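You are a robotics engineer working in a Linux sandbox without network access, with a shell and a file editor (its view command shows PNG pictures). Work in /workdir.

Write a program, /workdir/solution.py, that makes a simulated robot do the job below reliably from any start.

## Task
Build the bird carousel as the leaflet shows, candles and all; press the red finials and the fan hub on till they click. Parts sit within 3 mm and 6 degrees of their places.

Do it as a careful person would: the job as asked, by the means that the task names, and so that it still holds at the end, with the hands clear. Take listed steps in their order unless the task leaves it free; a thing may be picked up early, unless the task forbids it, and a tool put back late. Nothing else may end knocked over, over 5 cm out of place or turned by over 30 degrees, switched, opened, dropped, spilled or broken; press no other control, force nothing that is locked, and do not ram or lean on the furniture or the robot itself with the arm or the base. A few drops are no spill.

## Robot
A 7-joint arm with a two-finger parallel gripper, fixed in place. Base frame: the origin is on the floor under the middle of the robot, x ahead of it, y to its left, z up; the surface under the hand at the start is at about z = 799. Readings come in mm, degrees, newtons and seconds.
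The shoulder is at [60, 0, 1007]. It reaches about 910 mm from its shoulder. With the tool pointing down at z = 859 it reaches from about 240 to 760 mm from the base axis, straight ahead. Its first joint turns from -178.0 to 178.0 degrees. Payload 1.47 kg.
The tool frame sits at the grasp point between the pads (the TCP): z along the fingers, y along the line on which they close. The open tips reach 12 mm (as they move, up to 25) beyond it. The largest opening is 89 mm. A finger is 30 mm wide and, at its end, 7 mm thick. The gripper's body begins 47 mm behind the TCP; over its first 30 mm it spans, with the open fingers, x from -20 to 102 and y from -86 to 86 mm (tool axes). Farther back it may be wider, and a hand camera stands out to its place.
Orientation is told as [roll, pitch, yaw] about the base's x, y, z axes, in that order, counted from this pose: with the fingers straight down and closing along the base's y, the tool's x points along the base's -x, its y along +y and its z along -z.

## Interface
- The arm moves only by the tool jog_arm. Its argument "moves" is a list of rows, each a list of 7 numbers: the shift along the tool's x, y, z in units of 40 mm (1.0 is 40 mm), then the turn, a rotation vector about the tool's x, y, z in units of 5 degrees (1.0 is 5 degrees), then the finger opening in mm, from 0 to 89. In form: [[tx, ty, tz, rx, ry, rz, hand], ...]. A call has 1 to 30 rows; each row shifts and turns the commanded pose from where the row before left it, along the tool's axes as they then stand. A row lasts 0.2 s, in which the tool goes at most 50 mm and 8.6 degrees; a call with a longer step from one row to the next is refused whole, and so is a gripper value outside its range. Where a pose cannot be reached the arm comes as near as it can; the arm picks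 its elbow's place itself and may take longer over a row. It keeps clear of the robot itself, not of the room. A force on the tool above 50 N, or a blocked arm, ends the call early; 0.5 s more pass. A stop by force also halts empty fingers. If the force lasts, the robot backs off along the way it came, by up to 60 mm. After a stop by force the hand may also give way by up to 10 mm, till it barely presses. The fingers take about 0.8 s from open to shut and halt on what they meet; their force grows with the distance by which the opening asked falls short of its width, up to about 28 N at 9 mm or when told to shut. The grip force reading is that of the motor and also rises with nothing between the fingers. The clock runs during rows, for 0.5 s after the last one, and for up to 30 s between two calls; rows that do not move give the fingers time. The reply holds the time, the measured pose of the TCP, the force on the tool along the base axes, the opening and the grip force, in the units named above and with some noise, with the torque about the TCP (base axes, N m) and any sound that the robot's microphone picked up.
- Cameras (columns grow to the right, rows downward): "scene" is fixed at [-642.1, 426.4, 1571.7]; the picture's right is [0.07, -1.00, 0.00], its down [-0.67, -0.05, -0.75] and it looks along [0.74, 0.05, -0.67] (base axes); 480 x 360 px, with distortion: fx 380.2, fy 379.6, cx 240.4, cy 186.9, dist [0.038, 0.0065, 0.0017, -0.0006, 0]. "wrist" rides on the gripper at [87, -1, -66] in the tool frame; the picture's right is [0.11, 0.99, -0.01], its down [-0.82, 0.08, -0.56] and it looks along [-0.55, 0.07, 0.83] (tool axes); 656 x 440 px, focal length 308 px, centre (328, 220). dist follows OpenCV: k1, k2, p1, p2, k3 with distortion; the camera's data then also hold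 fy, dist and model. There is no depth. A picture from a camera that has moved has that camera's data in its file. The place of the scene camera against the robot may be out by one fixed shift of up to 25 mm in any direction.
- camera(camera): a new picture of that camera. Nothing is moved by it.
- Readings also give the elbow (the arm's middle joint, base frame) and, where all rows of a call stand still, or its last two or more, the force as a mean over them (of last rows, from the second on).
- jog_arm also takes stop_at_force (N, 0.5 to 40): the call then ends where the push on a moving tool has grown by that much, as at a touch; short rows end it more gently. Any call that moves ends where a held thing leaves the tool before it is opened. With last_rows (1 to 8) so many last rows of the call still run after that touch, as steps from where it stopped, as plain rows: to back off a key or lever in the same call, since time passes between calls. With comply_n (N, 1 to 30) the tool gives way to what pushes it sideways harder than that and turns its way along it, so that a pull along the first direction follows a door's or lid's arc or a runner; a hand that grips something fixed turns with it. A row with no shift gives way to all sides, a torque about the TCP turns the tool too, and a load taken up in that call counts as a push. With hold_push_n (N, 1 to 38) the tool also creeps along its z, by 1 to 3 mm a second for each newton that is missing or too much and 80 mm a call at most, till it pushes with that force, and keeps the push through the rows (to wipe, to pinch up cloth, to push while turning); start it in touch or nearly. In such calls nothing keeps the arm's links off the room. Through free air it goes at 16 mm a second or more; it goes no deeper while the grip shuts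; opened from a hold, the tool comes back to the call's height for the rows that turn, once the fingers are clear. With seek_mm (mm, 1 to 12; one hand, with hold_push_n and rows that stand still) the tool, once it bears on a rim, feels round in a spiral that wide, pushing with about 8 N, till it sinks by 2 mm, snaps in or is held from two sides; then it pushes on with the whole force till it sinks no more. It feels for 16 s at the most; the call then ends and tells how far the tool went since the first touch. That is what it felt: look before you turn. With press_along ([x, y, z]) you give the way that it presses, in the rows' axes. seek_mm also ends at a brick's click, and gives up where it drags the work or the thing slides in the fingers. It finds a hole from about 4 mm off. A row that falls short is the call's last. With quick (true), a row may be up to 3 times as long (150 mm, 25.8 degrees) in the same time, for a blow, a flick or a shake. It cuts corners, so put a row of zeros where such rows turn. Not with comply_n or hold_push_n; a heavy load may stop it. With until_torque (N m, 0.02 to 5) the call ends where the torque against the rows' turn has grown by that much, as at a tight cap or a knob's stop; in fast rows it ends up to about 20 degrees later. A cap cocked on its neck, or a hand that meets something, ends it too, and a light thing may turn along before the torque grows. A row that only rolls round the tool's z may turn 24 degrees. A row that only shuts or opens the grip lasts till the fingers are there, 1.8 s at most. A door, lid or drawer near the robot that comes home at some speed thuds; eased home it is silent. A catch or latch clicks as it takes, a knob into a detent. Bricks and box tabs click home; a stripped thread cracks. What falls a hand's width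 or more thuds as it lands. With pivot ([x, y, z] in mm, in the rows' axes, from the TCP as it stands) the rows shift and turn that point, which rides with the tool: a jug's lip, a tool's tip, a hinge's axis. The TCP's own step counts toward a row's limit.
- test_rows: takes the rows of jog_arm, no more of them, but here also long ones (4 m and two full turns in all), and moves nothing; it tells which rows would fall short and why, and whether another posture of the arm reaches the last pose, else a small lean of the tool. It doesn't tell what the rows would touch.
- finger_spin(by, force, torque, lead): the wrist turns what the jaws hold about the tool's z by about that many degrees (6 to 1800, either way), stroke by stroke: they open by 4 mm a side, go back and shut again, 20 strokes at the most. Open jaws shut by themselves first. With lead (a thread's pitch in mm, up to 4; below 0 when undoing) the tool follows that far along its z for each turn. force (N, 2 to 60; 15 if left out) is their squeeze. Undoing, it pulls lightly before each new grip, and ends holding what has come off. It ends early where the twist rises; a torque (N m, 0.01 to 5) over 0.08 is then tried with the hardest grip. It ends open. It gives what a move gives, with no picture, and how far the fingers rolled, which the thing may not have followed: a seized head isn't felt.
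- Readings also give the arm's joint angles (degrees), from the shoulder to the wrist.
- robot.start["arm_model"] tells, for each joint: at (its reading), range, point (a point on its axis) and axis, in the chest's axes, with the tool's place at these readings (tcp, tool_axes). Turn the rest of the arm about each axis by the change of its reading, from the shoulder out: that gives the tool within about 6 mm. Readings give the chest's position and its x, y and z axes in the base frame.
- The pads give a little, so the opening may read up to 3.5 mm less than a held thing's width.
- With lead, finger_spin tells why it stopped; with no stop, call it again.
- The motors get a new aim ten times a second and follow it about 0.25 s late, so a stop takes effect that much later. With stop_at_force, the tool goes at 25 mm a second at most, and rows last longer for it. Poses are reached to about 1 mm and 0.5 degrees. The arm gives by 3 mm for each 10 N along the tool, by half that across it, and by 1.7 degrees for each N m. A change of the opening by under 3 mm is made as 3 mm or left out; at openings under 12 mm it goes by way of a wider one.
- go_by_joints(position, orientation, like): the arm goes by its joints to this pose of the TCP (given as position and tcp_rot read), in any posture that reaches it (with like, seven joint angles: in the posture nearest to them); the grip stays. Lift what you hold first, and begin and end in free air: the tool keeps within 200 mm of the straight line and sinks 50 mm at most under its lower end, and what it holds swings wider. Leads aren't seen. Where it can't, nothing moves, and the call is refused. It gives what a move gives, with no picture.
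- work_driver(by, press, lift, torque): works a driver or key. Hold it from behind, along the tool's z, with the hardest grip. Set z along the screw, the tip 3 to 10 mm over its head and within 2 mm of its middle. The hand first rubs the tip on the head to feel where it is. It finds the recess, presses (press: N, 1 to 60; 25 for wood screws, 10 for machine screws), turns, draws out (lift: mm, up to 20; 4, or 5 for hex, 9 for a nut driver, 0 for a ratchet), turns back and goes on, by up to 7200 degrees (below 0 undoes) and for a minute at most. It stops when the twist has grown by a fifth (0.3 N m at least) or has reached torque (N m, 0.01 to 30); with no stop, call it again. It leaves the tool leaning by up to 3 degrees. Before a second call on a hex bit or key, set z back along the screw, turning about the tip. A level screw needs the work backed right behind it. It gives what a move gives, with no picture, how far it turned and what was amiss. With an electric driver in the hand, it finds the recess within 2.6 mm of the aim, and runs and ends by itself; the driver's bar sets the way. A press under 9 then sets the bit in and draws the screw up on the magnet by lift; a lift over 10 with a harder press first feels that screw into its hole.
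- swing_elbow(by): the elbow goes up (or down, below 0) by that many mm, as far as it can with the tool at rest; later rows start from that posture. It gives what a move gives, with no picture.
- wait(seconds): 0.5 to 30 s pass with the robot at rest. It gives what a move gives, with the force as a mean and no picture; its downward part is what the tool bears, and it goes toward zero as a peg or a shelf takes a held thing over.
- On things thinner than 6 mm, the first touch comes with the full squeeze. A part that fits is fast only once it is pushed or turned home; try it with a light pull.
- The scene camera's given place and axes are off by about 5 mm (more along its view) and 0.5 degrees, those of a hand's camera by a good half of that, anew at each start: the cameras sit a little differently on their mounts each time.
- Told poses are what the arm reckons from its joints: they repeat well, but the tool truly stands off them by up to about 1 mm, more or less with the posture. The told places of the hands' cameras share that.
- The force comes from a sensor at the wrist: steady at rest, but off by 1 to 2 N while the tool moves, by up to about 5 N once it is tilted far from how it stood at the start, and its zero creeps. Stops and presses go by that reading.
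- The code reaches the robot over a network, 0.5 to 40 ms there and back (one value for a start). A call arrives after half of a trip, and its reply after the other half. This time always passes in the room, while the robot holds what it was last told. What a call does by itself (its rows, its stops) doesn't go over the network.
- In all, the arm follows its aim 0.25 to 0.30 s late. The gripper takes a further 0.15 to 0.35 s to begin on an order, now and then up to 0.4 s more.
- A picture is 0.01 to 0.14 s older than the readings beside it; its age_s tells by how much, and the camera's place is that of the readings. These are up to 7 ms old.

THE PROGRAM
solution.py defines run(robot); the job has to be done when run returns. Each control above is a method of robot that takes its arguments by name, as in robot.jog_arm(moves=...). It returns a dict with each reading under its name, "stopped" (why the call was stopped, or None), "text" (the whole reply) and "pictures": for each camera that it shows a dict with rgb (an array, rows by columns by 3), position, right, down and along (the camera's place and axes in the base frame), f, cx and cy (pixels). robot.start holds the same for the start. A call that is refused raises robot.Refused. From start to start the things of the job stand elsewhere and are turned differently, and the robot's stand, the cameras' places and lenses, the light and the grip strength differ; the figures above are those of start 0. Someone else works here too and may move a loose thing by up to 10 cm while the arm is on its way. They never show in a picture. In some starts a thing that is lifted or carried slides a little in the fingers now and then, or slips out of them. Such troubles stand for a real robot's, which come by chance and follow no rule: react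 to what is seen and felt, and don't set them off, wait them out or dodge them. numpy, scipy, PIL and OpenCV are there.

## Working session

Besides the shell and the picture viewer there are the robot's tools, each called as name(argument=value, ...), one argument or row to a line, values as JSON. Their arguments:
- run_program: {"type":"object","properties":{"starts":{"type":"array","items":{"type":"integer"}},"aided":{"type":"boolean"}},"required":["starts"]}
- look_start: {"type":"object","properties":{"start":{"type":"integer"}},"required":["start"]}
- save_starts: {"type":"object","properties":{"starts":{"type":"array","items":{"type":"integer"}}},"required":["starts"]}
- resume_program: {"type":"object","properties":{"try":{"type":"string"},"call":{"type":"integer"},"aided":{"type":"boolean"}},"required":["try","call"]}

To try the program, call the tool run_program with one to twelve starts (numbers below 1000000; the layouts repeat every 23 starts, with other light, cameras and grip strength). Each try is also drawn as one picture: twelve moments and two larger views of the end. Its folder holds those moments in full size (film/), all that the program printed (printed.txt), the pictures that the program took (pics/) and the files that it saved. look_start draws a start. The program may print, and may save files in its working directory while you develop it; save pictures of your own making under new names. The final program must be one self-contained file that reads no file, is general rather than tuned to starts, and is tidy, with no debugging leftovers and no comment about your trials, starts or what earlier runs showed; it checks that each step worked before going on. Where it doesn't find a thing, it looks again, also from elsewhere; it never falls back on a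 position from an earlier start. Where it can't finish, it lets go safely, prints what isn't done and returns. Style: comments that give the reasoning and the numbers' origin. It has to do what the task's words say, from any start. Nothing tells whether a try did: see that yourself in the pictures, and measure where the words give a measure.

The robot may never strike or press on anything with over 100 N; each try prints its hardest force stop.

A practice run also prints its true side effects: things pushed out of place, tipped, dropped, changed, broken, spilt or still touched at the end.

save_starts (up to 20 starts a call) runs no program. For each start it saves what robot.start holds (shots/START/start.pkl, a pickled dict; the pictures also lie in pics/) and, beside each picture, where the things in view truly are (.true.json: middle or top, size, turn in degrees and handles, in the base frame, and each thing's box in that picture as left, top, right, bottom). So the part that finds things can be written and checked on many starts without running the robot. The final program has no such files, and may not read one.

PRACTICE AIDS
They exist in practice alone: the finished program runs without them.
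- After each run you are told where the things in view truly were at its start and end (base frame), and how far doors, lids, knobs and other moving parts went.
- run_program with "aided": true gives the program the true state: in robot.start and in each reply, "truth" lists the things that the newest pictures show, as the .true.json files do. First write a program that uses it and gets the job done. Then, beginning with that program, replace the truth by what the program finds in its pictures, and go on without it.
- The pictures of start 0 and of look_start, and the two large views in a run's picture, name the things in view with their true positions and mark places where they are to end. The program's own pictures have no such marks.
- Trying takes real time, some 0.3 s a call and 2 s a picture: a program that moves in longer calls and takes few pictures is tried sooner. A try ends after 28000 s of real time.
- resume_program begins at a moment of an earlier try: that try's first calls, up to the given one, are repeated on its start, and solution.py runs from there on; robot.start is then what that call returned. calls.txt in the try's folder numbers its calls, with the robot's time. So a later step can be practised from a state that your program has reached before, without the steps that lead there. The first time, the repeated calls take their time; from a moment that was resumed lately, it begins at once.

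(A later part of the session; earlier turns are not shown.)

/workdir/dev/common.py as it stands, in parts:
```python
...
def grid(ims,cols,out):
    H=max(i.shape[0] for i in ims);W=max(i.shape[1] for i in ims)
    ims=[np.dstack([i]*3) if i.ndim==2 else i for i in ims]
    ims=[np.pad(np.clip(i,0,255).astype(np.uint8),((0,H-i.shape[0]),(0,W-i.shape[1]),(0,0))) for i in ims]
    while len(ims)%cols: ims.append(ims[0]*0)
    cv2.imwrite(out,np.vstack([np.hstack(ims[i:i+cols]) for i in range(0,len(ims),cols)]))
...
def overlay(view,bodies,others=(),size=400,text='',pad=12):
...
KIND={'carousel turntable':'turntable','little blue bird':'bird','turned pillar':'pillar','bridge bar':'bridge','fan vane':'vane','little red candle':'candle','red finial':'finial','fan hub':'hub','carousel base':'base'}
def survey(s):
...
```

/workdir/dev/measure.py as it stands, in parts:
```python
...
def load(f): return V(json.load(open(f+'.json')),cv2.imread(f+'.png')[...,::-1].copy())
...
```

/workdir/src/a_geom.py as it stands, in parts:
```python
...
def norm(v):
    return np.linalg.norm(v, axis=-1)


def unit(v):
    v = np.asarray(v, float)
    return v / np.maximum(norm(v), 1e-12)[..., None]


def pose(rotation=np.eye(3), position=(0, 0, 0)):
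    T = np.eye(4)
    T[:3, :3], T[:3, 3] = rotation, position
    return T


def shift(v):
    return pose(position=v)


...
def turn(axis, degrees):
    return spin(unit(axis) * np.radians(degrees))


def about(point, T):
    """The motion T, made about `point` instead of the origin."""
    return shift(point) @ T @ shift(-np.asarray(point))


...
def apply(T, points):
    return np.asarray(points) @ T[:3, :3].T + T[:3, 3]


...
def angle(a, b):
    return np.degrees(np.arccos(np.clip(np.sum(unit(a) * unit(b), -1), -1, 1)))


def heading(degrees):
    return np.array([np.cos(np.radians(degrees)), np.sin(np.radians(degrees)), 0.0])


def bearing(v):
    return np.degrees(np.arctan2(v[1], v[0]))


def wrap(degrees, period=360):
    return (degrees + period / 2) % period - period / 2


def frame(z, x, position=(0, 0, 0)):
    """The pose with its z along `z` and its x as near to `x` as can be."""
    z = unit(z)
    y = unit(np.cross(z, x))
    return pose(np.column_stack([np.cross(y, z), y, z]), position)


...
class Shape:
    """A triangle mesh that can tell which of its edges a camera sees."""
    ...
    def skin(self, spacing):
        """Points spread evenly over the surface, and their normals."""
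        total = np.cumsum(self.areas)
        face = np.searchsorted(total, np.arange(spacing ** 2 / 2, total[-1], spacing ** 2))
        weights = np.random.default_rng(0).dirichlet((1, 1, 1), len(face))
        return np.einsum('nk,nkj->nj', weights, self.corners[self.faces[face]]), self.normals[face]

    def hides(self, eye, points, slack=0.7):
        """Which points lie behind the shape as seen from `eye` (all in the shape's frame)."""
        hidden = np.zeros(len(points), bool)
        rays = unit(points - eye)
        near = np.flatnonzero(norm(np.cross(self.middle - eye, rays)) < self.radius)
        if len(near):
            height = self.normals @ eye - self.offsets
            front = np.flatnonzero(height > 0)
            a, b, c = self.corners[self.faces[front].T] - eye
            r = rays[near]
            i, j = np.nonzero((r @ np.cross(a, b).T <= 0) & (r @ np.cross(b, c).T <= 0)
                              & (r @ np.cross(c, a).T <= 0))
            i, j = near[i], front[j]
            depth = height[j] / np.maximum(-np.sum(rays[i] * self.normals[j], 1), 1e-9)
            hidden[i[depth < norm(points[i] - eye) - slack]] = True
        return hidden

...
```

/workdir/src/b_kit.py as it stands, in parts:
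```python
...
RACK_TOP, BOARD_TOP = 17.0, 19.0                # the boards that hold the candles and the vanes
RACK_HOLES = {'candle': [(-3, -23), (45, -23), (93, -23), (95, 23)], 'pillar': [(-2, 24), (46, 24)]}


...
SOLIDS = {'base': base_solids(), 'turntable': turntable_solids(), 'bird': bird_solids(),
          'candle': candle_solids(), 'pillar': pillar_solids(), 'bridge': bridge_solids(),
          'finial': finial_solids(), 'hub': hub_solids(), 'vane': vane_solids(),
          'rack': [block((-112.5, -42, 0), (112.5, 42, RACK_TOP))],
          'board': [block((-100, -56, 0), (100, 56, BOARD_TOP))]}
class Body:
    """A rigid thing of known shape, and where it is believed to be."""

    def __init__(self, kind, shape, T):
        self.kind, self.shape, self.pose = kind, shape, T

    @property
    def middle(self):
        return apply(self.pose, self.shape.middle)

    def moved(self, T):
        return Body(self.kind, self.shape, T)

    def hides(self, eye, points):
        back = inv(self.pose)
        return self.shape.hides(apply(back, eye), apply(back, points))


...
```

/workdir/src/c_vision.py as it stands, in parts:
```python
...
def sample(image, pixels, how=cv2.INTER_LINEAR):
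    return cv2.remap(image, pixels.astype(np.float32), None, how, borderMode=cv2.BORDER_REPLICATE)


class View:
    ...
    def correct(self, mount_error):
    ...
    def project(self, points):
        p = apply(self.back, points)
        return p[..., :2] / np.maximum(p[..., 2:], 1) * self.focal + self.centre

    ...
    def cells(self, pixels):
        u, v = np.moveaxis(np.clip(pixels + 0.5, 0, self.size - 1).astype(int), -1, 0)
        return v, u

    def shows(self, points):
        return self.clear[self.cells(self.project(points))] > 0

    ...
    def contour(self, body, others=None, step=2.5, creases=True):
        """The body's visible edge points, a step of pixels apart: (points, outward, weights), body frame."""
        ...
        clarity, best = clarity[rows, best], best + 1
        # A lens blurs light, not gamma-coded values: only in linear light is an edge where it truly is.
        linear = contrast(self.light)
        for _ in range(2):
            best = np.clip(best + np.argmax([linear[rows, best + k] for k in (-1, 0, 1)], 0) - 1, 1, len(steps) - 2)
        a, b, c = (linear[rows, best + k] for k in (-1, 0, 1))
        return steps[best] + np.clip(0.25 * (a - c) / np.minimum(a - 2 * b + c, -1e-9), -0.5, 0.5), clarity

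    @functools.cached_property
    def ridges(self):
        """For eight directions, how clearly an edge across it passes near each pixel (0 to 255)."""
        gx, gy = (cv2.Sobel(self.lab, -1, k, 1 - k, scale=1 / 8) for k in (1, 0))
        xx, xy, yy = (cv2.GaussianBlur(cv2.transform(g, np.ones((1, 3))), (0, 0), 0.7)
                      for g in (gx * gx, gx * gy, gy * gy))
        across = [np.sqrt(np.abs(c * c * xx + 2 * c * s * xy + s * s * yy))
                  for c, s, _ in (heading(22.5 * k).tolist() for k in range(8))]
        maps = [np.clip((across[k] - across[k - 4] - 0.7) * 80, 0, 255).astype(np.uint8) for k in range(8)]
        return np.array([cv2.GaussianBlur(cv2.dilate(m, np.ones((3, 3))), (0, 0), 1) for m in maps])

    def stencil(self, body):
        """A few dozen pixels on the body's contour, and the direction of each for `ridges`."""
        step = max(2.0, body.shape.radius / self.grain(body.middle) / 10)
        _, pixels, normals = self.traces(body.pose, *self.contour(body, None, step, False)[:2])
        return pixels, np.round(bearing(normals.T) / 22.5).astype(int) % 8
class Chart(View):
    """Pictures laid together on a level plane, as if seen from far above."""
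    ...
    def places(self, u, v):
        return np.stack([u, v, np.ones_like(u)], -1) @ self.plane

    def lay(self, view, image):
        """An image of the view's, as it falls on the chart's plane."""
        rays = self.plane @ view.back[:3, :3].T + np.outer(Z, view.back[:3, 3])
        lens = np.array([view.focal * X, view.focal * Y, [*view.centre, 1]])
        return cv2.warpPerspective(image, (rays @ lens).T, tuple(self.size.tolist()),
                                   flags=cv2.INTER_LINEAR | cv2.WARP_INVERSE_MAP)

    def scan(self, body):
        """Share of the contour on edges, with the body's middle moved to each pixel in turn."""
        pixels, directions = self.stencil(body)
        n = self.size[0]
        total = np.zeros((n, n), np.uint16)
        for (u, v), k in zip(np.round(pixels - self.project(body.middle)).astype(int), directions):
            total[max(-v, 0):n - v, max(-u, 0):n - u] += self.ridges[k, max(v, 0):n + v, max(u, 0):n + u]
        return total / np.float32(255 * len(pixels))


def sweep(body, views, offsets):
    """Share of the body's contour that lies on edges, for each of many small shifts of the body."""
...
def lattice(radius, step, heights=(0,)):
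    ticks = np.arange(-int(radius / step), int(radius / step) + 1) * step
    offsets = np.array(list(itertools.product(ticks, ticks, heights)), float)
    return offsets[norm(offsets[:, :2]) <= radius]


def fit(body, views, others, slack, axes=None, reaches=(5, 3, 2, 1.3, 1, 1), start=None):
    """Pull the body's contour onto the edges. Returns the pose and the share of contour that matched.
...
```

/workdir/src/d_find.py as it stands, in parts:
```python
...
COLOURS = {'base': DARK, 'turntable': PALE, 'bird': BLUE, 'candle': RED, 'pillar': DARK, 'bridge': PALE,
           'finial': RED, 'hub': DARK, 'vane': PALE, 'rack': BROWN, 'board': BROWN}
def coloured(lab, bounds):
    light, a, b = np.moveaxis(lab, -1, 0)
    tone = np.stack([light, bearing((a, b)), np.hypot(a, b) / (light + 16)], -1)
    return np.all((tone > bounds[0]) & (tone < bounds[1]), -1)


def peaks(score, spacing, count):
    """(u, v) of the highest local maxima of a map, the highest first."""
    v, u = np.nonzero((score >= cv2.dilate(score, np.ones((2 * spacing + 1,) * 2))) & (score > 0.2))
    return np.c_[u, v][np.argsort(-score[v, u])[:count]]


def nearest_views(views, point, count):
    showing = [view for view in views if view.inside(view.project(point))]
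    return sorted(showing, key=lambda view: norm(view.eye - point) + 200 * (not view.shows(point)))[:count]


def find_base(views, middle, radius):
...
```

View /workdir/tmp/m.png

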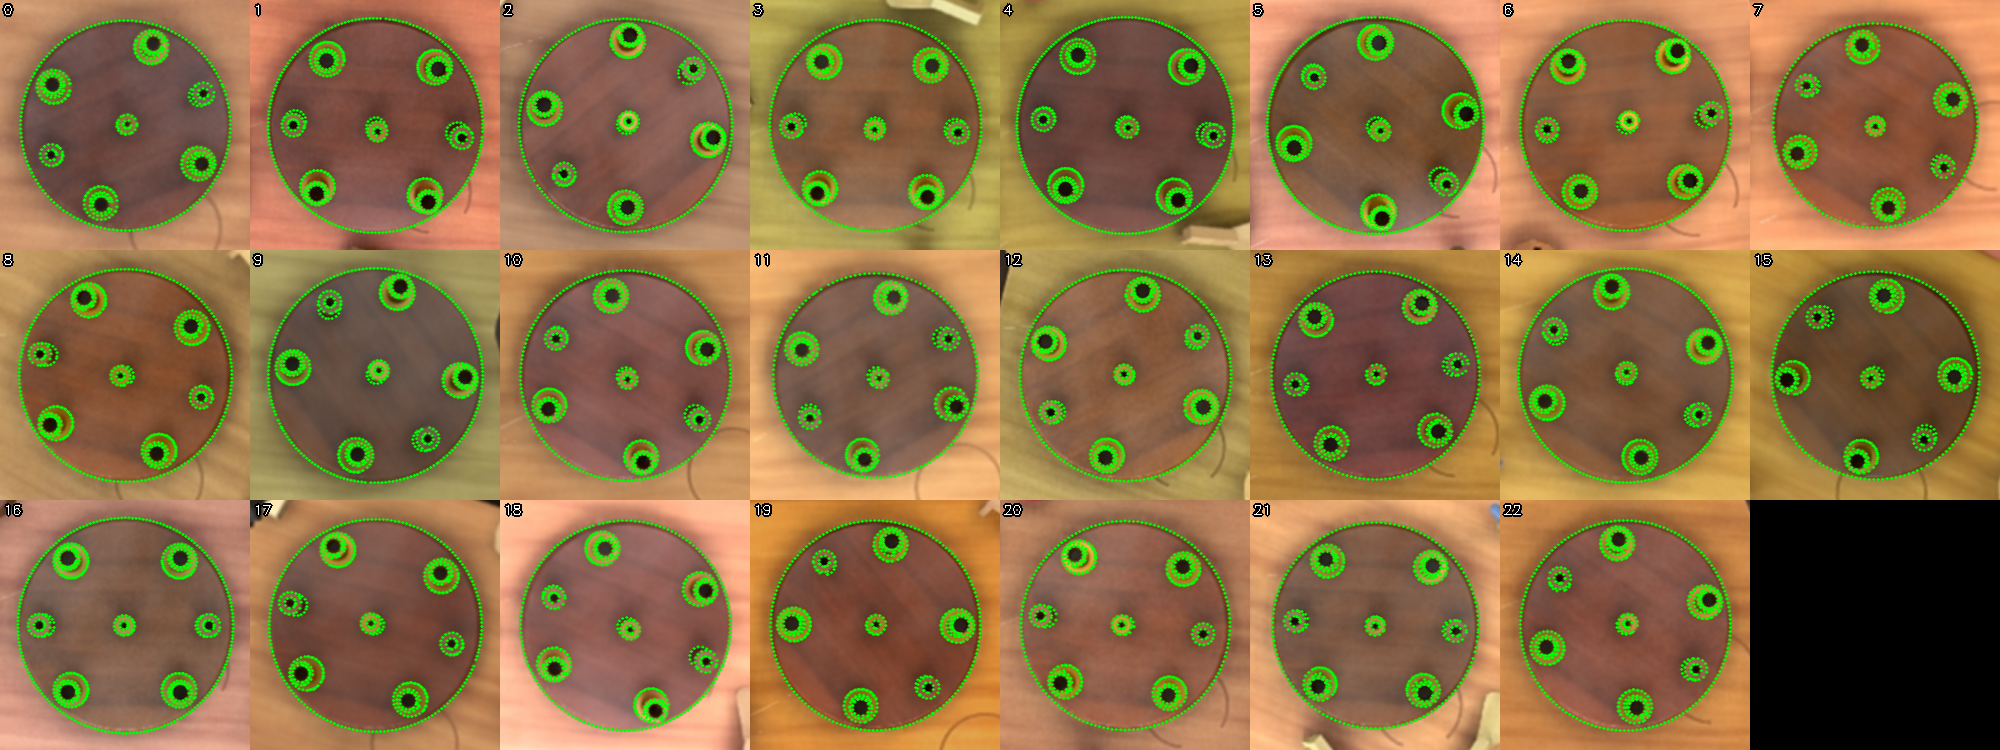

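```bash
cd /workdir && cat >> src/d_find.py <<'E'


# How each kind comes to rest: (turn from upright, height of its lowest point over the table, the
# turn about the vertical after which it looks the same again, or 0 if it is round).
UPRIGHT, LYING = np.eye(4), turn(Y, 90)
USUAL_RESTS = {
    'rack': [(UPRIGHT, 0, 180)], 'board': [(UPRIGHT, 0, 180)], 'base': [(UPRIGHT, 0, 180)],
    'turntable': [(UPRIGHT, 2, 0), (turn(Y, 22), 0, 360)],
    'pillar': [(UPRIGHT, 5, 0)], 'candle': [(UPRIGHT, 4, 0)], 'bird': [(UPRIGHT, 0, 360)],
    'bridge': [(UPRIGHT, 0, 180)], 'hub': [(UPRIGHT, 0, 60)], 'finial': [(LYING, 0, 360), (UPRIGHT, 0, 0)],
    'vane': [(UPRIGHT, BOARD_TOP - VANE_PEG, 360)] + [
        (turn(Y, pitch) @ turn(X, roll), 0, 360) for roll, pitch in ((-35, 12), (-80, -8), (90, -10), (131, 0), (168, 0))]}
FALLEN_RESTS = {
    'turntable': [(turn(Y, 107), 0, 360)], 'pillar': [(LYING, 0, 360)], 'candle': [(LYING, 0, 360)],
    'bird': [(turn(X, 90), 0, 360), (turn(X, -90), 0, 360)], 'bridge': [(turn(X, 90), 0, 180)],
    'hub': [(turn(X, 180), 0, 0), (LYING, 0, 360)]}


def set_down(shape, T, place):
    """The pose T, moved so that the shape's middle is over `place` and its lowest point level with it."""
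    T = pose(T[:3, :3], -T[:3, :3] @ shape.middle)
    return shift(place - Z * apply(T, shape.corners)[:, 2].min()) @ T


def colour_share(body, views, others):
    """How much of the body's visible surface has a colour that its kind may have."""
    points, normals = body.shape.skin(np.sqrt(body.shape.areas.sum() / 150))
    points, normals = apply(body.pose, points), normals @ body.pose[:3, :3].T
    fitting = [np.zeros(2)]
    for view in views:
        seen = points[(angle(view.eye - points, normals) < 60) & view.shows(points)]
        for other in others:
            seen = seen[~other.hides(view.eye, seen)]
        fitting.append(coloured(view.lab[view.cells(view.project(seen))], COLOURS[body.kind]))
    return np.concatenate(fitting).mean()


def candidates(kind, shape, rests, chart_at, middle, others, count):
    """The likeliest bodies of a kind on the table, as (score, body), the best first."""
    guesses, maps = [], []
    for tilt, lift, period in rests:
        body = Body(kind, shape, set_down(shape, tilt, middle + lift * Z))
        rim = apply(body.pose, chart_at(middle[2]).contour(body, creases=False)[0])[:, 2]
        chart = chart_at(np.median(rim))
        colour = chart.agreement(COLOURS[kind], min(shape.high[:2] - shape.low[:2]) / 3)
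        for yaw in np.linspace(0, period, 1 + int(np.radians(period) * max(shape.radius, 25) / 7), endpoint=False):
            guesses.append((body.moved(about(middle, turn(Z, yaw)) @ body.pose), lift + tilt[2, 2]))
            maps.append(np.uint8(chart.scan(guesses[-1][0]) * colour * 255))
    maps, found = np.array(maps), []
    for u, v in peaks(maps.max(0) / np.float32(255), 5, count):
        place = chart.places(u, v)
        views = nearest_views(chart.views, place, 4)
        trials = []
        for k in np.argsort(-maps[:, v, u].astype(int))[:4]:
            body = guesses[k][0]
            body = body.moved(shift((place - middle) * (1, 1, 0)) @ body.pose)
            trials.append(fit(body, views, others, (5, 5, 2, 3, 3, 15), reaches=(4, 3, 2, 1.3)))
        T, match = max(trials, key=lambda trial: trial[1])
        found.append((match * colour_share(body.moved(T), views, others), body.moved(T), maps[:, v, u].max(), len(found)))
    return sorted(found, key=lambda pair: -pair[0])
E
python3 - <<'E'
p='/workdir/src/c_vision.py'; s=open(p).read()
s=s.replace('''    def scan(self, body):''','''    def agreement(self, bounds, width):
        """0 to 1: how far the views agree that a patch of this width has a colour within the bounds."""
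        votes = sum(self.lay(view, np.float32(coloured(view.lab, bounds) * view.clear)) for view in self.views)
        share = votes / (sum(self.lay(view, view.clear) for view in self.views) + np.float32(0.3))
        return np.minimum(1.7 * cv2.blur(share, (1 + 2 * int(width / 2 / self.CELL),) * 2), 1)

    def scan(self, body):''')
open(p,'w').write(s)
E
cat > tmp/t.py <<'E'
exec(open('/workdir/dev/common.py').read())
B=pickle.load(open('tmp/bases.pkl','rb'))
N={'rack':1,'board':1,'turntable':1,'pillar':2,'candle':4,'bird':2,'bridge':1,'hub':1,'finial':2,'vane':6}
for s in map(int,sys.argv[1:]):
    views,th=survey(s); T,sc,err=B[s]
    for v in views: v.correct(err)
    mid=np.array([330,290,T[2,3]])
    ch=functools.lru_cache(None)(lambda k: Chart(views,mid+k*6*Z,520))
    chart_at=lambda z: ch(round((z-mid[2])/6))
    others=[Body('base',Shape(SOLIDS['base'],sc),T)]
    for k,n in N.items():
        t0=time.time()
        c=candidates(k,Shape(SOLIDS[k],sc),USUAL_RESTS[k],chart_at,mid,others,2*n+3)
        tr=[np.array(t['centre']) for t in th if KIND[t['name']]==k]
        print(s,k,'%.1fs'%(time.time()-t0),' '.join('%.2f/%d#%d(%s)'%(x[0],x[2],x[3],'%.0f'%min(norm(x[1].middle[:2]-p[:2]) for p in tr) if tr else '') for x in c[:n+3]))
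        others+=[x[1] for x in c[:n]]
E
python3 tmp/t.py 0 4 16 18
```

```text
0 rack 1.4s 0.36/203#0() 0.35/201#3() 0.35/203#1() 0.31/203#2()
0 board 1.0s 0.40/147#4() 0.25/148#3() 0.24/148#1() 0.24/148#2()
0 turntable 1.9s 0.71/204#2(1) 0.39/213#1(9) 0.37/213#0(10) 0.34/182#3(16)
0 pillar 0.5s 0.21/252#4(284) 0.17/252#3(286) 0.13/252#0(471) 0.12/251#5(561) 0.11/250#6(355)
0 candle 0.4s 0.51/244#0(1) 0.50/241#1(0) 0.49/210#3(1) 0.46/216#2(0) 0.16/126#7(530) 0.12/146#6(166) 0.09/95#10(537)
0 bird 0.7s 0.71/249#0(1) 0.68/249#1(1) 0.13/143#3(228) 0.09/129#5(787) 0.06/219#2(1029)
0 bridge 1.7s 0.78/246#0(1) 0.37/189#2(22) 0.37/189#3(22) 0.21/175#4(52)
0 hub 1.3s 0.77/188#0() 0.16/131#2() 0.15/131#1() 0.09/127#3()
0 finial 1.2s 0.75/244#0(1) 0.64/241#1(1) 0.23/156#6(604) 0.19/209#2(548) 0.08/156#5(603)
0 vane 4.9s 0.84/252#4(0) 0.80/252#3(1) 0.80/252#2(1) 0.80/252#1(1) 0.74/253#0(1) 0.73/251#5(1) 0.73/251#6(1) 0.73/249#8(4) 0.53/249#7(4)
4 rack 1.4s 0.59/234#0() 0.43/170#3() 0.28/181#1() 0.27/181#2()
4 board 1.3s 0.61/200#1() 0.61/200#0() 0.42/180#2() 0.39/153#4()
4 turntable 1.7s 0.67/219#0(4) 0.33/192#2(9) 0.32/212#1(16) 0.32/188#4(23)
4 pillar 0.5s 0.13/253#1(246) 0.11/253#0(242) 0.11/252#3(480) 0.10/252#4(306) 0.09/249#6(250)
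4 candle 0.4s 0.72/245#0(3) 0.70/235#2(3) 0.68/235#1(4) 0.66/201#4(3) 0.65/179#7(2) 0.13/217#3(709) 0.11/165#9(219)
4 bird 0.9s 0.66/251#2(3) 0.65/251#1(3) 0.59/252#0(3) 0.00/78#4(742) 0.00/88#3(754)
4 bridge 1.0s 0.77/233#0(2) 0.27/202#3(744) 0.14/204#2(566) 0.11/198#4(560)
4 hub 0.9s 0.84/239#0() 0.12/125#3() 0.12/125#2() 0.11/125#4()
4 finial 1.1s 0.68/249#2() 0.68/249#3() 0.64/250#0() 0.62/250#1() 0.10/207#5()
4 vane 4.5s 0.80/247#0(2) 0.80/238#2(2) 0.79/238#3(2) 0.71/242#1(1) 0.67/234#5(3) 0.67/234#6(3) 0.54/235#4(5) 0.29/206#12(288) 0.24/232#8(390)
16 rack 1.5s 0.39/198#0() 0.38/168#3() 0.35/166#4() 0.31/188#2()
16 board 1.2s 0.62/195#4() 0.30/200#2() 0.29/200#0() 0.21/200#1()
16 turntable 2.1s 0.74/211#2(0) 0.31/183#4(18) 0.30/186#3(19) 0.30/213#1(18)
16 pillar 0.5s 0.15/253#0(225) 0.14/250#6(257) 0.14/253#4(581) 0.11/253#3(299) 0.11/253#1(299)
16 candle 0.5s 0.64/241#0(1) 0.62/241#1(1) 0.62/238#2(0) 0.60/178#4(0) 0.59/209#3(1) 0.24/122#7(49) 0.21/132#6(590)
16 bird 0.9s 0.70/248#1(1) 0.70/248#3(1) 0.70/248#2(1) 0.66/250#0(0) 0.09/235#4(888)
16 bridge 1.4s 0.76/241#1(1) 0.75/241#0(1) 0.20/188#4(1003) 0.06/190#3(592)
16 hub 0.9s 0.79/216#0() 0.16/152#3() 0.13/151#4() 0.11/158#2()
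16 finial 1.0s 0.77/249#0() 0.67/247#1() 0.16/230#2() 0.12/207#4() 0.10/184#6()
16 vane 4.2s 0.85/238#2(1) 0.82/244#0(1) 0.82/234#6(0) 0.82/244#1(1) 0.76/234#5(1) 0.76/234#4(1) 0.74/236#3(1) 0.42/210#10(4) 0.24/206#11(638)
18 rack 1.3s 0.36/199#1() 0.35/199#0() 0.32/183#3() 0.19/195#2()
18 board 1.3s 0.25/155#1() 0.23/160#0() 0.21/150#4() 0.15/154#3()
18 turntable 1.8s 0.73/217#0(0) 0.36/200#1(13) 0.33/181#2(18) 0.13/144#4(111)
18 pillar 0.4s 0.54/232#5(1) 0.18/232#4(750) 0.18/230#6(746) 0.12/241#3(70) 0.11/249#1(894)
18 candle 0.4s 0.56/211#4(1) 0.56/211#3(1) 0.56/245#0(1) 0.50/229#2(1) 0.07/173#10(874) 0.03/175#7(851) 0.03/173#9(872)
18 bird 1.0s 0.73/249#0(1) 0.69/245#2(1) 0.68/245#3(1) 0.12/248#1(793) 0.08/173#5(969)
18 bridge 1.4s 0.80/242#0(1) 0.14/187#4(253) 0.11/198#2(267) 0.11/198#1(267)
18 hub 1.2s 0.90/229#0() 0.20/170#3() 0.19/170#4() 0.18/170#1()
18 finial 1.3s 0.81/243#1(1) 0.81/243#2(1) 0.75/245#0(81) 0.18/219#4(621) 0.09/204#5(562)
18 vane 4.7s 0.76/218#5(1) 0.76/246#1(1) 0.72/246#0(1) 0.71/190#13(1) 0.71/245#2(1) 0.70/206#8(0) 0.68/225#3(1) 0.33/218#4(626) 0.31/212#7(607)
```

```bash
cd /workdir && cat dev/measure.py && sed -n 1,40p dev/m_parts2.py
```

```text
# parametric multi-view fit: shape params + poses + hand-eye
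import sys,json,pickle
exec(open('/workdir/src/a_geom.py').read())
R0=np.diag([-1.,1,-1])
def toolpose(r): return pose(Rotation.from_euler('xyz',r['tcp_rot'],degrees=True).as_matrix()@R0,r['position'])
class V:
    def __init__(s,p,rgb=None):
        s.rgb=p['rgb'] if rgb is None else rgb
        s.C=pose(Rotation.from_matrix(np.column_stack([p['right'],p['down'],p['along']])).as_matrix(),p['position']); s.f=p['f']; s.c=np.array([p['cx'],p['cy']])-0.5
        s.im=cv2.GaussianBlur(cv2.cvtColor(s.rgb.astype(np.float32)/255,cv2.COLOR_RGB2Lab),(0,0),0.6)
        s.lin=cv2.GaussianBlur((s.rgb.astype(np.float32)/255)**2.2,(0,0),0.6)
        g=cv2.GaussianBlur(s.im,(0,0),1.5); m=((np.hypot(g[...,1],g[...,2])<9)&(g[...,0]<45)).astype(np.uint8); m[:240]=0
        m=cv2.morphologyEx(m,cv2.MORPH_OPEN,np.ones((9,9))); n,l=cv2.connectedComponents(m); m=np.isin(l,[k for k in np.unique(l[-1]) if k])
        s.mask=cv2.dilate(m.astype(np.uint8),np.ones((13,13)))>0
def load(f): return V(json.load(open(f+'.json')),cv2.imread(f+'.png')[...,::-1].copy())
def proj(v,Pc,df=0): return Pc[:,:2]/Pc[:,2:]*v.f*(1+df)+v.c
def d6(x): return shift(x[:3])@spin(np.radians(x[3:6]))
def search(v,uv,n,L,sig):
    k=np.arange(-L-1,L+1.01,0.5); m=(uv[:,None]+k[None,:,None]*n[:,None]).astype(np.float32)
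    t=np.c_[-n[:,1],n[:,0]][:,None].astype(np.float32)
    pr=sum(cv2.remap(v.im,m+t*o,None,cv2.INTER_CUBIC,borderMode=cv2.BORDER_REPLICATE) for o in(-1,0,1))/3
    g=norm(pr[:,2:]-pr[:,:-2]); k=k[1:-1]
    pk=(g[:,1:-1]>=g[:,2:])&(g[:,1:-1]>=g[:,:-2])
    j=np.argmax(pk*np.minimum(g[:,1:-1],8)*np.exp(-k[1:-1]**2/2/sig**2),1)+1; i=np.arange(len(j))
    st=g[i,j]*pk[i,j-1]
    pr=sum(cv2.remap(v.lin,m+t*o,None,cv2.INTER_CUBIC,borderMode=cv2.BORDER_REPLICATE) for o in(-1,0,1))/3
    g=norm(pr[:,2:]-pr[:,:-2])
    for _ in range(2): j=np.clip(j+np.argmax(np.c_[g[i,j-1],g[i,j],g[i,j+1]],1)-1,1,len(k)-2)
    a,b,c=g[i,j-1],g[i,j],g[i,j+1]
    return k[j]+np.clip(0.25*(a-c)/np.minimum(a-2*b+c,-1e-9),-.5,.5),st
def fit(build,x0,prior,items,sigs=(6,4,3,2,1.5,1,1,1),spacing=2.5):
    """build(x)->solids ; items: list of (view, fn(x)->(T_cam_obj, df))"""
    x=np.array(x0,float); prior=np.array(prior,float); free=np.flatnonzero(prior>0)
    for sig in sigs:
        S=Shape(build(x)); Cs=[np.vstack([c for c,_ in build(x+1e-3*np.eye(len(x))[j])]) for j in free]
        Js=[];rs=[];ws=[];info=[]
        for v,fn in items:
            T,df=fn(x); eye=inv(T)[:3,3]
            e,t,P,o,rim=S.outline(eye,spacing*norm(eye-S.middle)/v.f)
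            uv=proj(v,apply(T,P),df); n=unit(proj(v,apply(T,P+unit(np.cross(o,P-eye))*0.01),df)-uv); n=np.c_[-n[:,1],n[:,0]]
            ok=(uv[:,0]>3)&(uv[:,0]<652)&(uv[:,1]>3)&(uv[:,1]<436); ok[ok]&=~v.mask[uv[ok,1].astype(int),uv[ok,0].astype(int)]
            e,t,P,uv,n,rim=e[ok],t[ok],P[ok],uv[ok],n[ok],rim[ok]
            if len(e)<3: info.append((v,uv,uv[:,0],uv[:,0])); continue
            r,g=search(v,uv,n,int(2*sig+1),sig); w=np.clip((g-0.7)/4,0,1)/(1+(r/sig*2)**2)*np.where(rim,1,.5)
            J=[]
            for j,C in zip(free,Cs):
                T2,df2=fn(x+1e-3*np.eye(len(x))[j]); a,b=C[S.edges[e].T]
                J.append(np.sum((proj(v,apply(T2,a+t[:,None]*(b-a)),df2)-uv)*n,1)*1e3)
            Js.append(np.array(J).T); rs.append(r); ws.append(w); info.append((v,uv,r,w))
        J=np.vstack(Js); r=np.concatenate(rs); w=np.concatenate(ws)/sig**2
        H=J.T@(J*w[:,None])+np.diag(1/prior[free]**2)
        x[free]+=np.linalg.solve(H,J.T@(w*r)-(x-x0)[free]/prior[free]**2)
    print('rms',[round(float(np.sqrt(np.sum(w*r*r)/w.sum())),2) for v,uv,r,w in info if len(r)>2])
    return x,info
def show(info,out,size=450,cols=4):
    ims=[]
    for v,uv,r,w in info:
        if len(uv)<3: continue
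        c=(uv.min(0)+uv.max(0))/2; h=np.ptp(uv,axis=0).max()/2+10; k=size/2/h
        M=np.array([[k,0,size/2-k*c[0]],[0,k,size/2-k*c[1]]]); M=-M; M[:,2]+=size
        im=cv2.warpAffine(v.rgb[...,::-1].copy(),M,(size,size),flags=cv2.INTER_CUBIC)
        for p,ww in zip(uv@M[:,:2].T+M[:,2],w): cv2.circle(im,tuple(int(round(a*16)) for a in p),20,(0,255,0) if ww>.15 else (255,0,255),-1,cv2.LINE_AA,4)
        ims.append(im)
    while len(ims)%cols: ims.append(ims[0]*0)
    cv2.imwrite(out,np.vstack([np.hstack(ims[i:i+cols]) for i in range(0,len(ims),cols)]))
np.set_printoptions(suppress=True,precision=2,linewidth=160)
__name__='x'
exec(open('/workdir/dev/m_parts.py').read())
I=[]
I+=run('vane',vane,[37,4.85,12,3.2,2.8,12,30,6.2,34, 6.5,13.3,17.3,19.7,18.5,73.5,75.5,77.7,78.8,1],1,[(shift([48.2,430.2,817.4])@turn(Z,138),up,[14,19,29]),(shift([119.2,457,817.2])@turn(Z,-42),up,[24,39,49,54]),
     (shift([77,362,814])@turn(Y,-9)@turn(X,-25)@shift([-35,0,-3]),fr,[14,19,24,29,34]),(shift([223,432,805])@turn(Z,61)@turn(Y,11)@turn(X,-35)@shift([-35,0,-3]),fr,[24,39,44,49,54,59])])[-9:-1:2]
def table(p):
    R,z0,z1,r1,r2,zk0,rk,zk1,zk2,zk3,rs,zc0,zc1,rc,top,pd,pr,pt,rp,zf=p
    return [lathe([(rp,0),(rp,z0),(R,z0),(R,z1),(r1,z1),(r2,zf),(r2,zk0),(rk,zk1),(rk,zk2),(4,zk3),(rs,zk3),(rs,zc0),(rc,zc0),(rc,zc1),(rs,zc1),(rs,top-1.2),(rs-1.2,top)],sides=40)]+[lathe([(pr,z1),(pr,pt)],Y*k*pd,10) for k in(-1,1)]
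I+=run('table',table,[42,15.5,24,7.8,5.3,58,7.3,66,80,86,3,136,139,3.7,151.5,29,1.86,33,2.7,32],2,[(shift([662,262,799])@turn(Z,67),[5,5,0,0,0,5],[117,88,122,112])])[:2]
def pillar(p):
    R,rp,zs,top,n1,n2,rn,w=p
    return [lathe([(R,12),(R,n1-w),(rn,n1),(R,n1+w),(R,n2-w),(rn,n2),(R,n2+w),(R,zs),(rp,zs),(rp,top-1),(rp-1,top)])]
I+=run('pillar',pillar,[8,3.8,108,127,25,95,6.5,3],2,[(shift([495,187,804]),[3,3,0,0,0,0],[112,68,64]),(shift([525,154,804]),[3,3,0,0,0,0],[112,68])])[:2]
def candle(p):
    R,z1,r2,z2,top=p
    return [lathe([(R,13),(R,z1),(r2,z2),(.6,z2+.5),(.6,top)])]
I+=run('candle',candle,[6.3,50,2,57,62],2,[(shift([462,158,803]),[3,3,0,0,0,0],[112,74,88]),(shift([521,91,803]),[3,3,0,0,0,0],[79,112,88])])[2:4]
def board(p): return [block((-p[0],-p[1],0),(p[0],p[1],p[2]))]
I+=run('board',board,[110,42,17],5,[(shift([480,171,799])@turn(Z,-48),[3,3,0,0,0,3],[112,68,83,88,74])])[:1]
I+=run('vboard',board,[100,55,18],5,[(shift([106.5,469,799])@turn(Z,48),[3,3,0,0,0,3],[19,24,34,44,14])])[:1]
L=[l for l in pickle.load(open('runs/007_start0/cal.pkl','rb')) if l['tag'][0]=='f']
S=1
for l in L[:6]:
    v=V(l['pic']); v.C=v.C@HE; v.mask[:]=0; g=l['read']['finger_gap']/2
    def fing(p): return [block((-p[0],g+p[4],p[1]-p[3]),(p[0],g+p[2],p[1]),turn(Z,a)) for a in(0,180)]
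    i=run(l['tag'],fing,[15,np.interp(g*2,[0,8,15,30,50,70,89],[24.3,25,25.2,24.8,22.8,18.7,12.4]),7,40,0],[2,2,2,0,1],[(toolpose(l['read']),[0,1,0,0,0,0],[v])])
    if l['tag'] in('f89','f15'): I+=i
show(I,'tmp/m.png',420)
```

```bash
cd /workdir && cat > tmp/t2.py <<'E'
exec(open('/workdir/dev/common.py').read())
B=pickle.load(open('tmp/bases.pkl','rb'))
def sides(views,T,box,h):
    # best offset of each top edge
    out=[]
    for ax,sg in ((0,-1),(0,1),(1,-1),(1,1)):
        o=1-ax; ts=np.linspace(box[o][0]+12,box[o][1]-12,50); c=box[ax][(sg+1)//2]; ds=np.arange(-14,14,.5)+c
        P=np.zeros((len(ds),len(ts),3)); P[...,ax]=ds[:,None]; P[...,o]=ts; P[...,2]=h
        acc=0
        for v in views:
            e=apply(inv(T),v.eye)
            if (e[ax]-c)*sg>0: continue
            px=v.project(apply(T,P)); pr=sample(v.lab,px); g=np.gradient(pr,axis=0)*v.clear[v.cells(px)].min(0)[None,:,None]
            acc=acc+norm(np.median(g,1))
        out.append(ds[np.argmax(acc)])
    return np.array(out)
R=[];V=[]
for s in range(23):
    views,th=survey(s); T,sc,err=B[s]
    for v in views: v.correct(err)
    c=np.array([t['centre'] for t in th if KIND[t['name']]=='candle']); p=np.array([t['centre'] for t in th if KIND[t['name']]=='pillar'])
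    A=np.vstack([c,p]); A[:,2]=T[2,3]; o=np.argsort(A@heading(-45)); 
    x=unit(p[0]-p[1]); x*=np.sign(x@heading(-45)); F=frame(Z,x,A.mean(0))
    for _ in range(2):
        L=apply(inv(F),A); N=np.c_[np.round(L[:,0]/48/sc)*48*sc,np.sign(L[:,1])*24*sc]
        F=F@turn(Z,np.degrees(np.sum(N[:,0]*L[:,1]-N[:,1]*L[:,0])/np.sum(N*N)))
    L=apply(inv(F),A)/sc
    r=sides(views,F,[(-160*sc,64*sc),(-42*sc,42*sc)],17*sc)/sc
    tt=[apply(inv(F),t['centre'])[:2]/sc for t in th if KIND[t['name']]=='turntable'][0]
    vs=[t for t in th if KIND[t['name']]=='vane' and t['tilt']<3]
    O=np.array([np.array(t['centre'])-heading(t['yaw'])*37*sc for t in vs]); O[:,2]=T[2,3]
    yaw=45+np.mean([wrap(t['yaw']+90-45,180) for t in vs]); G=shift(O[0])@turn(Z,yaw)
    G=G@shift(-Y*34*sc*np.sign(heading(vs[0]['yaw'])@G[:3,1]))
    print(s,'%.3f'%sc,r,np.abs(L[:,:2]).mean(0),L[4:,:2].ravel().round(),tt.round(),'|',(apply(inv(G),O)[:,:2]/sc).ravel().round(), sides(views,G,[(-40,40),(-56*sc,56*sc)],19*sc)[2:]/sc)
E
python3 tmp/t2.py
```

```text
0 0.932 [-157.85   66.15  -39.32   35.56] [32.16 23.83] [-48.  23.  -0.  24.] [ 11. 211.] | [  0.  34.  72.  34. 144.  34.  73.  -5.] [-41.51  70.49]
1 1.082 [-153.99   70.47  -40.15   41.54] [32.1  23.86] [-48.  24.   0.  24.] [136. -22.] | [ 0. 34. 72. 34.  1. -5. 73. -4.] [-45.84  68.47]
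2 0.969 [-173.94   56.77  -42.52   39.94] [32.08 24.08] [-47.  24.   0.  24.] [-133.    0.] | [  0.  34.  72.  34. -74.  -6.  -1.  -6.  71.  -6.] [-42.58  68.91]
3 1.076 [-173.02   67.25  -42.46   41.54] [32.1  24.03] [-48.  24.   0.  24.] [-133.    0.] | [  0.  34.  72.  33. -73.  -6.  -0.  -6.  72.  -6.] [-43.45  68.55]
4 1.072 [-156.27   68.2   -43.86   40.14] [32.12 24.09] [-48.  24.   0.  24.] [ 46. 165.] | [ 0. 34. 72. -6.] [-43.41  68.59]
5 1.084 [-158.15   53.85  -41.54   42.  ] [31.91 24.09] [-47.  24.  -0.  24.] [124. -21.] | [ 0. 34. 72. 34. -0. -5. 72. -5.] [-47.7   68.45]
6 0.999 [-158.    66.5  -42.    42. ] [32.07 24.02] [-48.  24.   1.  24.] [  1. 177.] | [  0.  34. -73.  -5.  -1.  -5.  71.  -6.] [-42.49  69.51]
7 0.932 [-157.85   67.22  -45.22   42.  ] [32.05 23.91] [-48.  24.   0.  24.] [-126.  -75.] | [   0.   34. -144.   -7.  -72.   -6.  -72.   34.] [-42.59  68.87]
8 0.988 [-161.01   66.03  -40.48   43.01] [32.16 24.  ] [-48.  24.  -0.  24.] [-133.   -0.] | [-0. 34. 72. 33.] [-42.33  69.67]
9 0.989 [-158.48   66.53  -40.99   42.51] [32.18 24.02] [-48.  24.   0.  24.] [165.  97.] | [ 0. 34. 73. -5.] [-42.35  69.65]
10 0.961 [-173.52   65.56  -40.96   43.04] [31.87 23.96] [-48.  24.   0.  24.] [-133.   -1.] | [  0.  34. -72.  -5.] [-47.16  70.04]
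11 0.945 [-174.81   67.17  -40.41   37.77] [32.28 23.92] [-48.  24.  -0.  24.] [-134.   -1.] | [  0.  34. -72.  -5.   0.  -6.] [-54.41  70.28]
12 1.025 [-173.66   66.93  -41.02   42.49] [32.11 23.94] [-48.  24.  -0.  24.] [-133.   -0.] | [  0.  34.  72.  34. 144.  33. 144.  -6.] [-42.83  69.17]
13 1.005 [-173.93   66.99  -43.49   41.5 ] [32.05 24.04] [-48.  24.   0.  24.] [-133.   -1.] | [  0.  34.  72.  44. 143.  55.   7.  -5.  78.   6. 156. -35.] [-42.56  69.44]
14 1.021 [-157.06   67.43  -42.98   41.51] [32.19 24.06] [-48.  24.   0.  24.] [ 172. -129.] | [  0.  34. 144.  35.  -0.  -6.  73.  -6.] [-42.78  69.22]
15 0.940 [-148.83   67.19  -43.06   41.47] [32.16 24.12] [-48.  24.   0.  24.] [-133.   -1.] | [ 0. 34. 73. 33. 72. -6.] [-41.64  69.83]
16 1.051 [-173.32   67.81  -42.     42.  ] [32.   24.08] [-48.  24.  -0.  24.] [-133.   -0.] | [  0.  34. -71.  -6.   1.  -6.  73.  -6.] [-43.15  68.85]
17 0.997 [-156.99   55.48  -42.     41.5 ] [32.09 23.92] [-48.  24.   1.  24.] [ 23. 118.] | [ 0. 34. 72. 33. -1. -6.] [-42.96  68.53]
18 1.029 [-159.03   66.91  -50.74   36.17] [32.15 24.05] [-49.  24.   0.  24.] [-80. 105.] | [  0.  34.  70.  19. 192.   2.  -8.  -4.  62. -19.] [-56.49  65.23]
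19 0.932 [-175.02   66.15  -42.     43.07] [31.91 23.93] [-48.  24.   0.  24.] [-133.    1.] | [ 0. 34. 72. 35.  1. -5.] [-41.51  70.49]
20 0.987 [-174.19   69.07  -41.49   41.49] [31.78 23.9 ] [-47.  24.  -0.  24.] [-133.   -0.] | [  0.  34.  72.  34.  72.  -5. 143.  -6.] [-56.51  69.68]
21 0.960 [-173.54   68.17  -42.     42.  ] [32.1  23.97] [-48.  24.  -0.  24.] [-133.   -0.] | [  0.  34.  67.  59. -55.  58.  14.  -3.] [-62.77  51.31]
22 0.927 [-157.3    67.77  -42.54   34.99] [32.28 24.12] [-49.  24.  -0.  24.] [  68. -163.] | [  0.  34.  72.  34. 144.  35.   1.  -6.  73.  -5. 145.  -5.] [-48.99  54.38]
```

```bash
cd /workdir && python3 - <<'E'
p='/workdir/src/b_kit.py'; s=open(p).read()
s=s.replace("""RACK_HOLES = {'candle': [(-3, -23), (45, -23), (93, -23), (95, 23)], 'pillar': [(-2, 24), (46, 24)]}
""","")
open(p,'w').write(s)
p='/workdir/src/d_find.py'; s=open(p).read()
a=s.index("def peaks("); b=s.index("def nearest_views")
s=s[:a]+'''def peaks(score, spacing, count):
    """(u, v) of the highest spots of a map, the highest first."""
    score = np.float32(score)
    for _ in range(count):
        _, best, _, (u, v) = cv2.minMaxLoc(score)
        if best > 0.2:
            yield u, v
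            cv2.circle(score, (u, v), spacing, 0, -1)


'''+s[b:]
a=s.index("def candidates(")
s=s[:a]+'''def overlap(a, b):
    """Whether two bodies claim the same room."""
    if norm(a.middle - b.middle) > a.shape.radius + b.shape.radius:
        return False
    return np.mean(cKDTree(b.points).query(a.points, distance_upper_bound=5)[0] < 5) > 0.4


def search(kind, shape, rests, count, chart_at, middle, others):
    """Up to `count` bodies of a kind that rest on the table and are not among `others`.

    Every rest and turn is tried at every spot of a chart; the best spots are then tried in the
    pictures themselves, and the best of those are fitted.
    """
    guesses, maps = [], []
    for tilt, lift, period in rests:
        body = Body(kind, shape, set_down(shape, tilt, middle + lift * Z))
        rim = np.median(apply(body.pose, chart_at(middle[2]).contour(body, creases=False)[0])[:, 2])
        chart, width = chart_at(rim), min(shape.high[:2] - shape.low[:2]) / 3
        levels = (rim, body.middle[2]) if kind in ('pillar', 'candle') else (rim,)
        colour = np.min([chart_at(z).agreement(COLOURS[kind], width) for z in levels], 0)
        for yaw in np.linspace(0, period, 1 + int(np.radians(period) * max(shape.radius, 25) / 7), endpoint=False):
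            guesses.append(body.moved(about(middle, turn(Z, yaw)) @ body.pose))
            maps.append(np.uint8(chart.scan(guesses[-1]) * colour * 255))
    maps, spots, offsets = np.array(maps), [], lattice(5, 1.6)
    for u, v in peaks(maps.max(0) / 255, 4 + int(min(shape.radius, 30) / 5), 12 + 3 * count):
        place = chart.places(u, v)
        views, trials = nearest_views(chart.views, place, 4), []
        for k in np.argsort(255 - maps[:, v, u])[:3 * len(rests)]:
            body = guesses[k].moved(shift((place - middle) * (1, 1, 0)) @ guesses[k].pose)
            scores = sweep(body, views, offsets)
            trials.append((scores.max(), body.moved(shift(offsets[scores.argmax()]) @ body.pose)))
            if trials[0][0] < 0.35:
                break
        spots.append((sorted(trials, key=lambda trial: -trial[0])[:len(rests)], views))
    fitted = []
    for trials, views in sorted(spots, key=lambda spot: -spot[0][0][0])[:2 * count + 3]:
        for _, body in trials:
            tilt = 10 if kind == 'vane' else 1          # a vane may lean on its board
            T, match = fit(body, views, others, (5, 5, tilt, tilt, tilt, 15), reaches=(4, 3, 2, 1.5, 1))
            fitted.append((match * np.sqrt(colour_share(body.moved(T), views, others)), body.moved(T)))
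    found = []
    for score, body in sorted(fitted, key=lambda pair: -pair[0]):
        if not any(overlap(body, other) for other in others + found):
            body.score = score
            found.append(body)
    return found
'''
open(p,'w').write(s)
p='/workdir/src/b_kit.py'; s=open(p).read()
s=s.replace('''    def moved(self, T):''','''    @property
    def points(self):
        return apply(self.pose, self.shape.points)

    def moved(self, T):''')
open(p,'w').write(s)
p='/workdir/src/a_geom.py'; s=open(p).read()
s=s.replace('''    def hides(self, eye, points, slack''','''    @functools.cached_property
    def points(self):
        """The surface as a cloud of points, for telling what comes near it."""
        cell = 2.5 if self.areas.sum() < 20000 else 4
        points = np.vstack([self.corners, self.skin(cell / 2.5)[0]])
        return points[np.unique(np.round(points / cell), axis=0, return_index=True)[1]]

    def hides(self, eye, points, slack''')
open(p,'w').write(s)
E
cat > dev/t_find.py <<'E'
exec(open('/workdir/dev/common.py').read())
cv2.setNumThreads(1)
B=pickle.load(open('tmp/bases.pkl','rb'))
N={'turntable':1,'candle':4,'pillar':2,'bird':2,'bridge':1,'hub':1,'finial':2,'vane':6,'rack':1,'board':1}
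for s in map(int,sys.argv[1:]):
    views,th=survey(s); T,sc,err=B[s]
    dz=[t for t in th if t['name']=='bridge bar'][0]['foot_top_z'][0]-T[2,3]; T=shift(dz*Z)@T; err=err@shift(-dz*Z)
    for v in views: v.correct(err)
    mid=np.array([330,290,T[2,3]])
    ch=functools.lru_cache(None)(lambda k: Chart(views,mid+k*6*Z,560))
    chart_at=lambda z: ch(round((z-mid[2])/6))
    others=[Body('base',Shape(SOLIDS['base'],sc),T)]
    t0=time.time(); line=''
    for k,n in N.items():
        c=search(k,Shape(SOLIDS[k],sc),USUAL_RESTS[k],n,chart_at,mid,others)
        tr=[t for t in th if KIND[t['name']]==k]; bad=''
        for t in tr:
            b=min(c[:n],key=lambda b:norm(b.middle[:2]-t['centre'][:2])); d=norm(b.middle[:2]-t['centre'][:2]); tl=angle(b.pose[:3,2],Z)
            dy=wrap(bearing(b.pose[:3,0])-t['yaw']) if k in('vane','bird') else 0
            if d>3 or abs(tl-t['tilt'])>10 or abs(dy)>12: bad+=' [BAD d%.0f tilt %.0f/%d yaw %.0f]'%(d,tl,t['tilt'],dy)
        line+=' %s %s%s'%(k[:3],'/'.join('%.0f'%(100*x.score) for x in c[n-1:n+1]),bad)
        others+=c[:n]
    print(s,'%.0fs'%(time.time()-t0),line,flush=True)
    pickle.dump((sc,err,[(b.kind,b.pose) for b in others]),open(f'tmp/found{s}.pkl','wb'))
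E
(python3 dev/t_find.py $(seq 0 11) > tmp/a.txt & python3 dev/t_find.py $(seq 12 22) > tmp/b.txt; wait); cat tmp/a.txt tmp/b.txt
```

```text
0 15s  tur 72 can 53/23 pil 19/17 [BAD d198 tilt 1/0 yaw 0] [BAD d239 tilt 1/0 yaw 0] bir 73/22 bri 76/33 hub 77/24 fin 67/29 van 71/35 rac 43/22 boa 32
1 16s  tur 71 [BAD d7 tilt 0/0 yaw 0] can 43/28 [BAD d4 tilt 0/0 yaw 0] [BAD d5 tilt 0/0 yaw 0] [BAD d5 tilt 0/0 yaw 0] [BAD d5 tilt 0/0 yaw 0] pil 62/26 [BAD d5 tilt 0/0 yaw 0] [BAD d5 tilt 0/0 yaw 0] bir 61/16 [BAD d3 tilt 0/0 yaw -1] [BAD d5 tilt 0/0 yaw -0] bri 70 [BAD d4 tilt 0/0 yaw 0] hub 73/28 fin 61/37 van 60/33 [BAD d4 tilt 37/37 yaw -0] [BAD d5 tilt 0/0 yaw -0] [BAD d5 tilt 1/0 yaw 0] [BAD d5 tilt 80/79 yaw 0] [BAD d5 tilt 3/0 yaw -0] [BAD d6 tilt 0/0 yaw -0] rac 31/28 boa 59/30
2 14s  tur 67 can 48/29 [BAD d3 tilt 1/0 yaw 0] pil 55/32 bir 54/16 bri 79/36 hub 63/28 fin 54/31 van 69/44 rac 59/42 boa 74/32
3 17s  tur 73 can 56/28 pil 25/25 [BAD d52 tilt 0/0 yaw 0] bir 71/15 bri 82/15 hub 89/24 fin 61/30 van 73/36 rac 78/44 boa 86/41
4 15s  tur 69/21 [BAD d4 tilt 0/0 yaw 0] can 53/28 [BAD d3 tilt 1/0 yaw 0] [BAD d3 tilt 0/0 yaw 0] pil 18/18 [BAD d3 tilt 0/0 yaw 0] [BAD d50 tilt 0/0 yaw 0] bir 65/17 [BAD d3 tilt 0/0 yaw -1] [BAD d3 tilt 1/0 yaw -0] bri 79/35 hub 86/20 fin 70/34 van 68/41 rac 68/52 boa 71/31
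5 15s  tur 76/22 can 50/35 pil 67/33 bir 73/19 bri 80/22 hub 73/23 fin 82/28 van 72/34 [BAD d1 tilt 10/168 yaw -0] rac 69/33 boa 72/30
6 16s  tur 84 can 52/34 pil 63/31 bir 74/14 bri 82/25 hub 85/24 fin 77/23 van 76/32 rac 66/56 boa 70/49
7 16s  tur 76/26 can 53/37 pil 26/26 [BAD d46 tilt 0/0 yaw 0] bir 70/19 bri 80/25 hub 86/27 fin 76/40 van 77/35 rac 49/37 boa 39/30
8 15s  tur 69 can 53/22 pil 60/17 bir 71/5 bri 74/34 hub 84/28 fin 78/25 van 71/42 rac 35/32 boa 78/49
9 14s  tur 74/21 can 48/7 pil 57/26 bir 68/14 bri 71/40 hub 80/19 fin 44/16 van 63/38 rac 61/45 boa 60/25
10 14s  tur 74 can 54/30 pil 28/22 [BAD d47 tilt 0/0 yaw 0] bir 70/14 bri 83/43 hub 68/26 fin 67/24 van 69/36 rac 49/39 boa 72/25
11 15s  tur 77 can 50/32 pil 27/26 [BAD d830 tilt 1/0 yaw 0] [BAD d861 tilt 1/0 yaw 0] bir 65/12 bri 83/28 hub 90/26 fin 81/29 van 76/36 rac 28/23 boa 58/29
12 15s  tur 71 can 52/24 pil 21/19 [BAD d260 tilt 0/0 yaw 0] [BAD d308 tilt 0/0 yaw 0] bir 68/15 bri 87/29 hub 84/22 fin 49/24 van 75/37 [BAD d1 tilt 11/168 yaw -1] rac 72/44 boa 84/38
13 15s  tur 72 can 55/34 pil 29/29 [BAD d807 tilt 1/0 yaw 0] [BAD d845 tilt 1/0 yaw 0] bir 72/23 bri 82/38 hub 90/28 fin 75/31 van 79/38 rac 65/39 boa 75/39
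14 13s  tur 69/23 can 52/17 pil 52/21 bir 72/12 bri 78/41 hub 78/19 fin 65/24 van 67/35 rac 58/34 boa 59/34
15 15s  tur 74 can 56/29 pil 66/26 bir 66/16 bri 89/40 hub 87/25 fin 78/26 van 75/46 rac 74/34 boa 82/30
16 15s  tur 72 can 52/27 pil 18/14 [BAD d254 tilt 0/0 yaw 0] [BAD d302 tilt 0/0 yaw 0] bir 71/23 bri 79/29 hub 83/19 fin 71/25 van 69/32 rac 45/33 boa 70/35
17 16s  tur 72 can 55/19 pil 55/15 bir 69/18 bri 79/48 hub 81/20 fin 76/18 van 74/41 rac 54/32 boa 35/30
18 15s  tur 74 can 57/32 pil 63/24 bir 73/18 bri 82/42 hub 91/23 fin 79/26 van 70/35 rac 50/36 boa 29/27
19 16s  tur 75 can 57/25 pil 38/34 [BAD d45 tilt 0/0 yaw 0] bir 73/16 bri 86/34 hub 81/31 fin 80/33 van 67/37 rac 61/37 boa 68/57
20 16s  tur 76 can 54/37 pil 61/26 bir 69/14 bri 86/40 hub 71/29 fin 75/32 van 80/37 rac 34/31 boa 37/36
21 15s  tur 72 can 57/33 [BAD d3 tilt 0/0 yaw 0] pil 29/20 [BAD d44 tilt 0/0 yaw 0] bir 73/16 bri 79/26 hub 91/26 fin 83/32 van 74/45 [BAD d3 tilt 35/37 yaw -0] [BAD d3 tilt 1/0 yaw -0] [BAD d4 tilt 1/0 yaw -0] rac 36/33 boa 46/39
22 14s  tur 70 can 50/32 pil 19/18 [BAD d248 tilt 1/0 yaw 0] [BAD d289 tilt 1/0 yaw 0] bir 70/10 bri 82/42 hub 89/19 fin 72/32 van 79/43 rac 52/35 boa 45/33
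```

```bash
cd /workdir && cat > tmp/t.py <<'E'
exec(open('/workdir/dev/common.py').read())
ims=[]
for s,k in [(0,'board'),(7,'board'),(17,'board'),(18,'board'),(20,'board'),(1,'rack'),(8,'rack'),(11,'rack'),(20,'rack'),(21,'rack')]:
    views,th=survey(s); sc,err,L=pickle.load(open(f'tmp/found{s}.pkl','rb'))
    for v in views: v.correct(err)
    O=[Body(a,Shape(SOLIDS[a],sc),T) for a,T in L]; b=[o for o in O if o.kind==k][0]
    ims.append(overlay(nearest_views(views,b.middle,1)[0],[b],O,size=330,text=f'{s} {k}',pad=30))
grid(ims,5,'tmp/m.png')
E
python3 tmp/t.py
```

```text
(no output)
```

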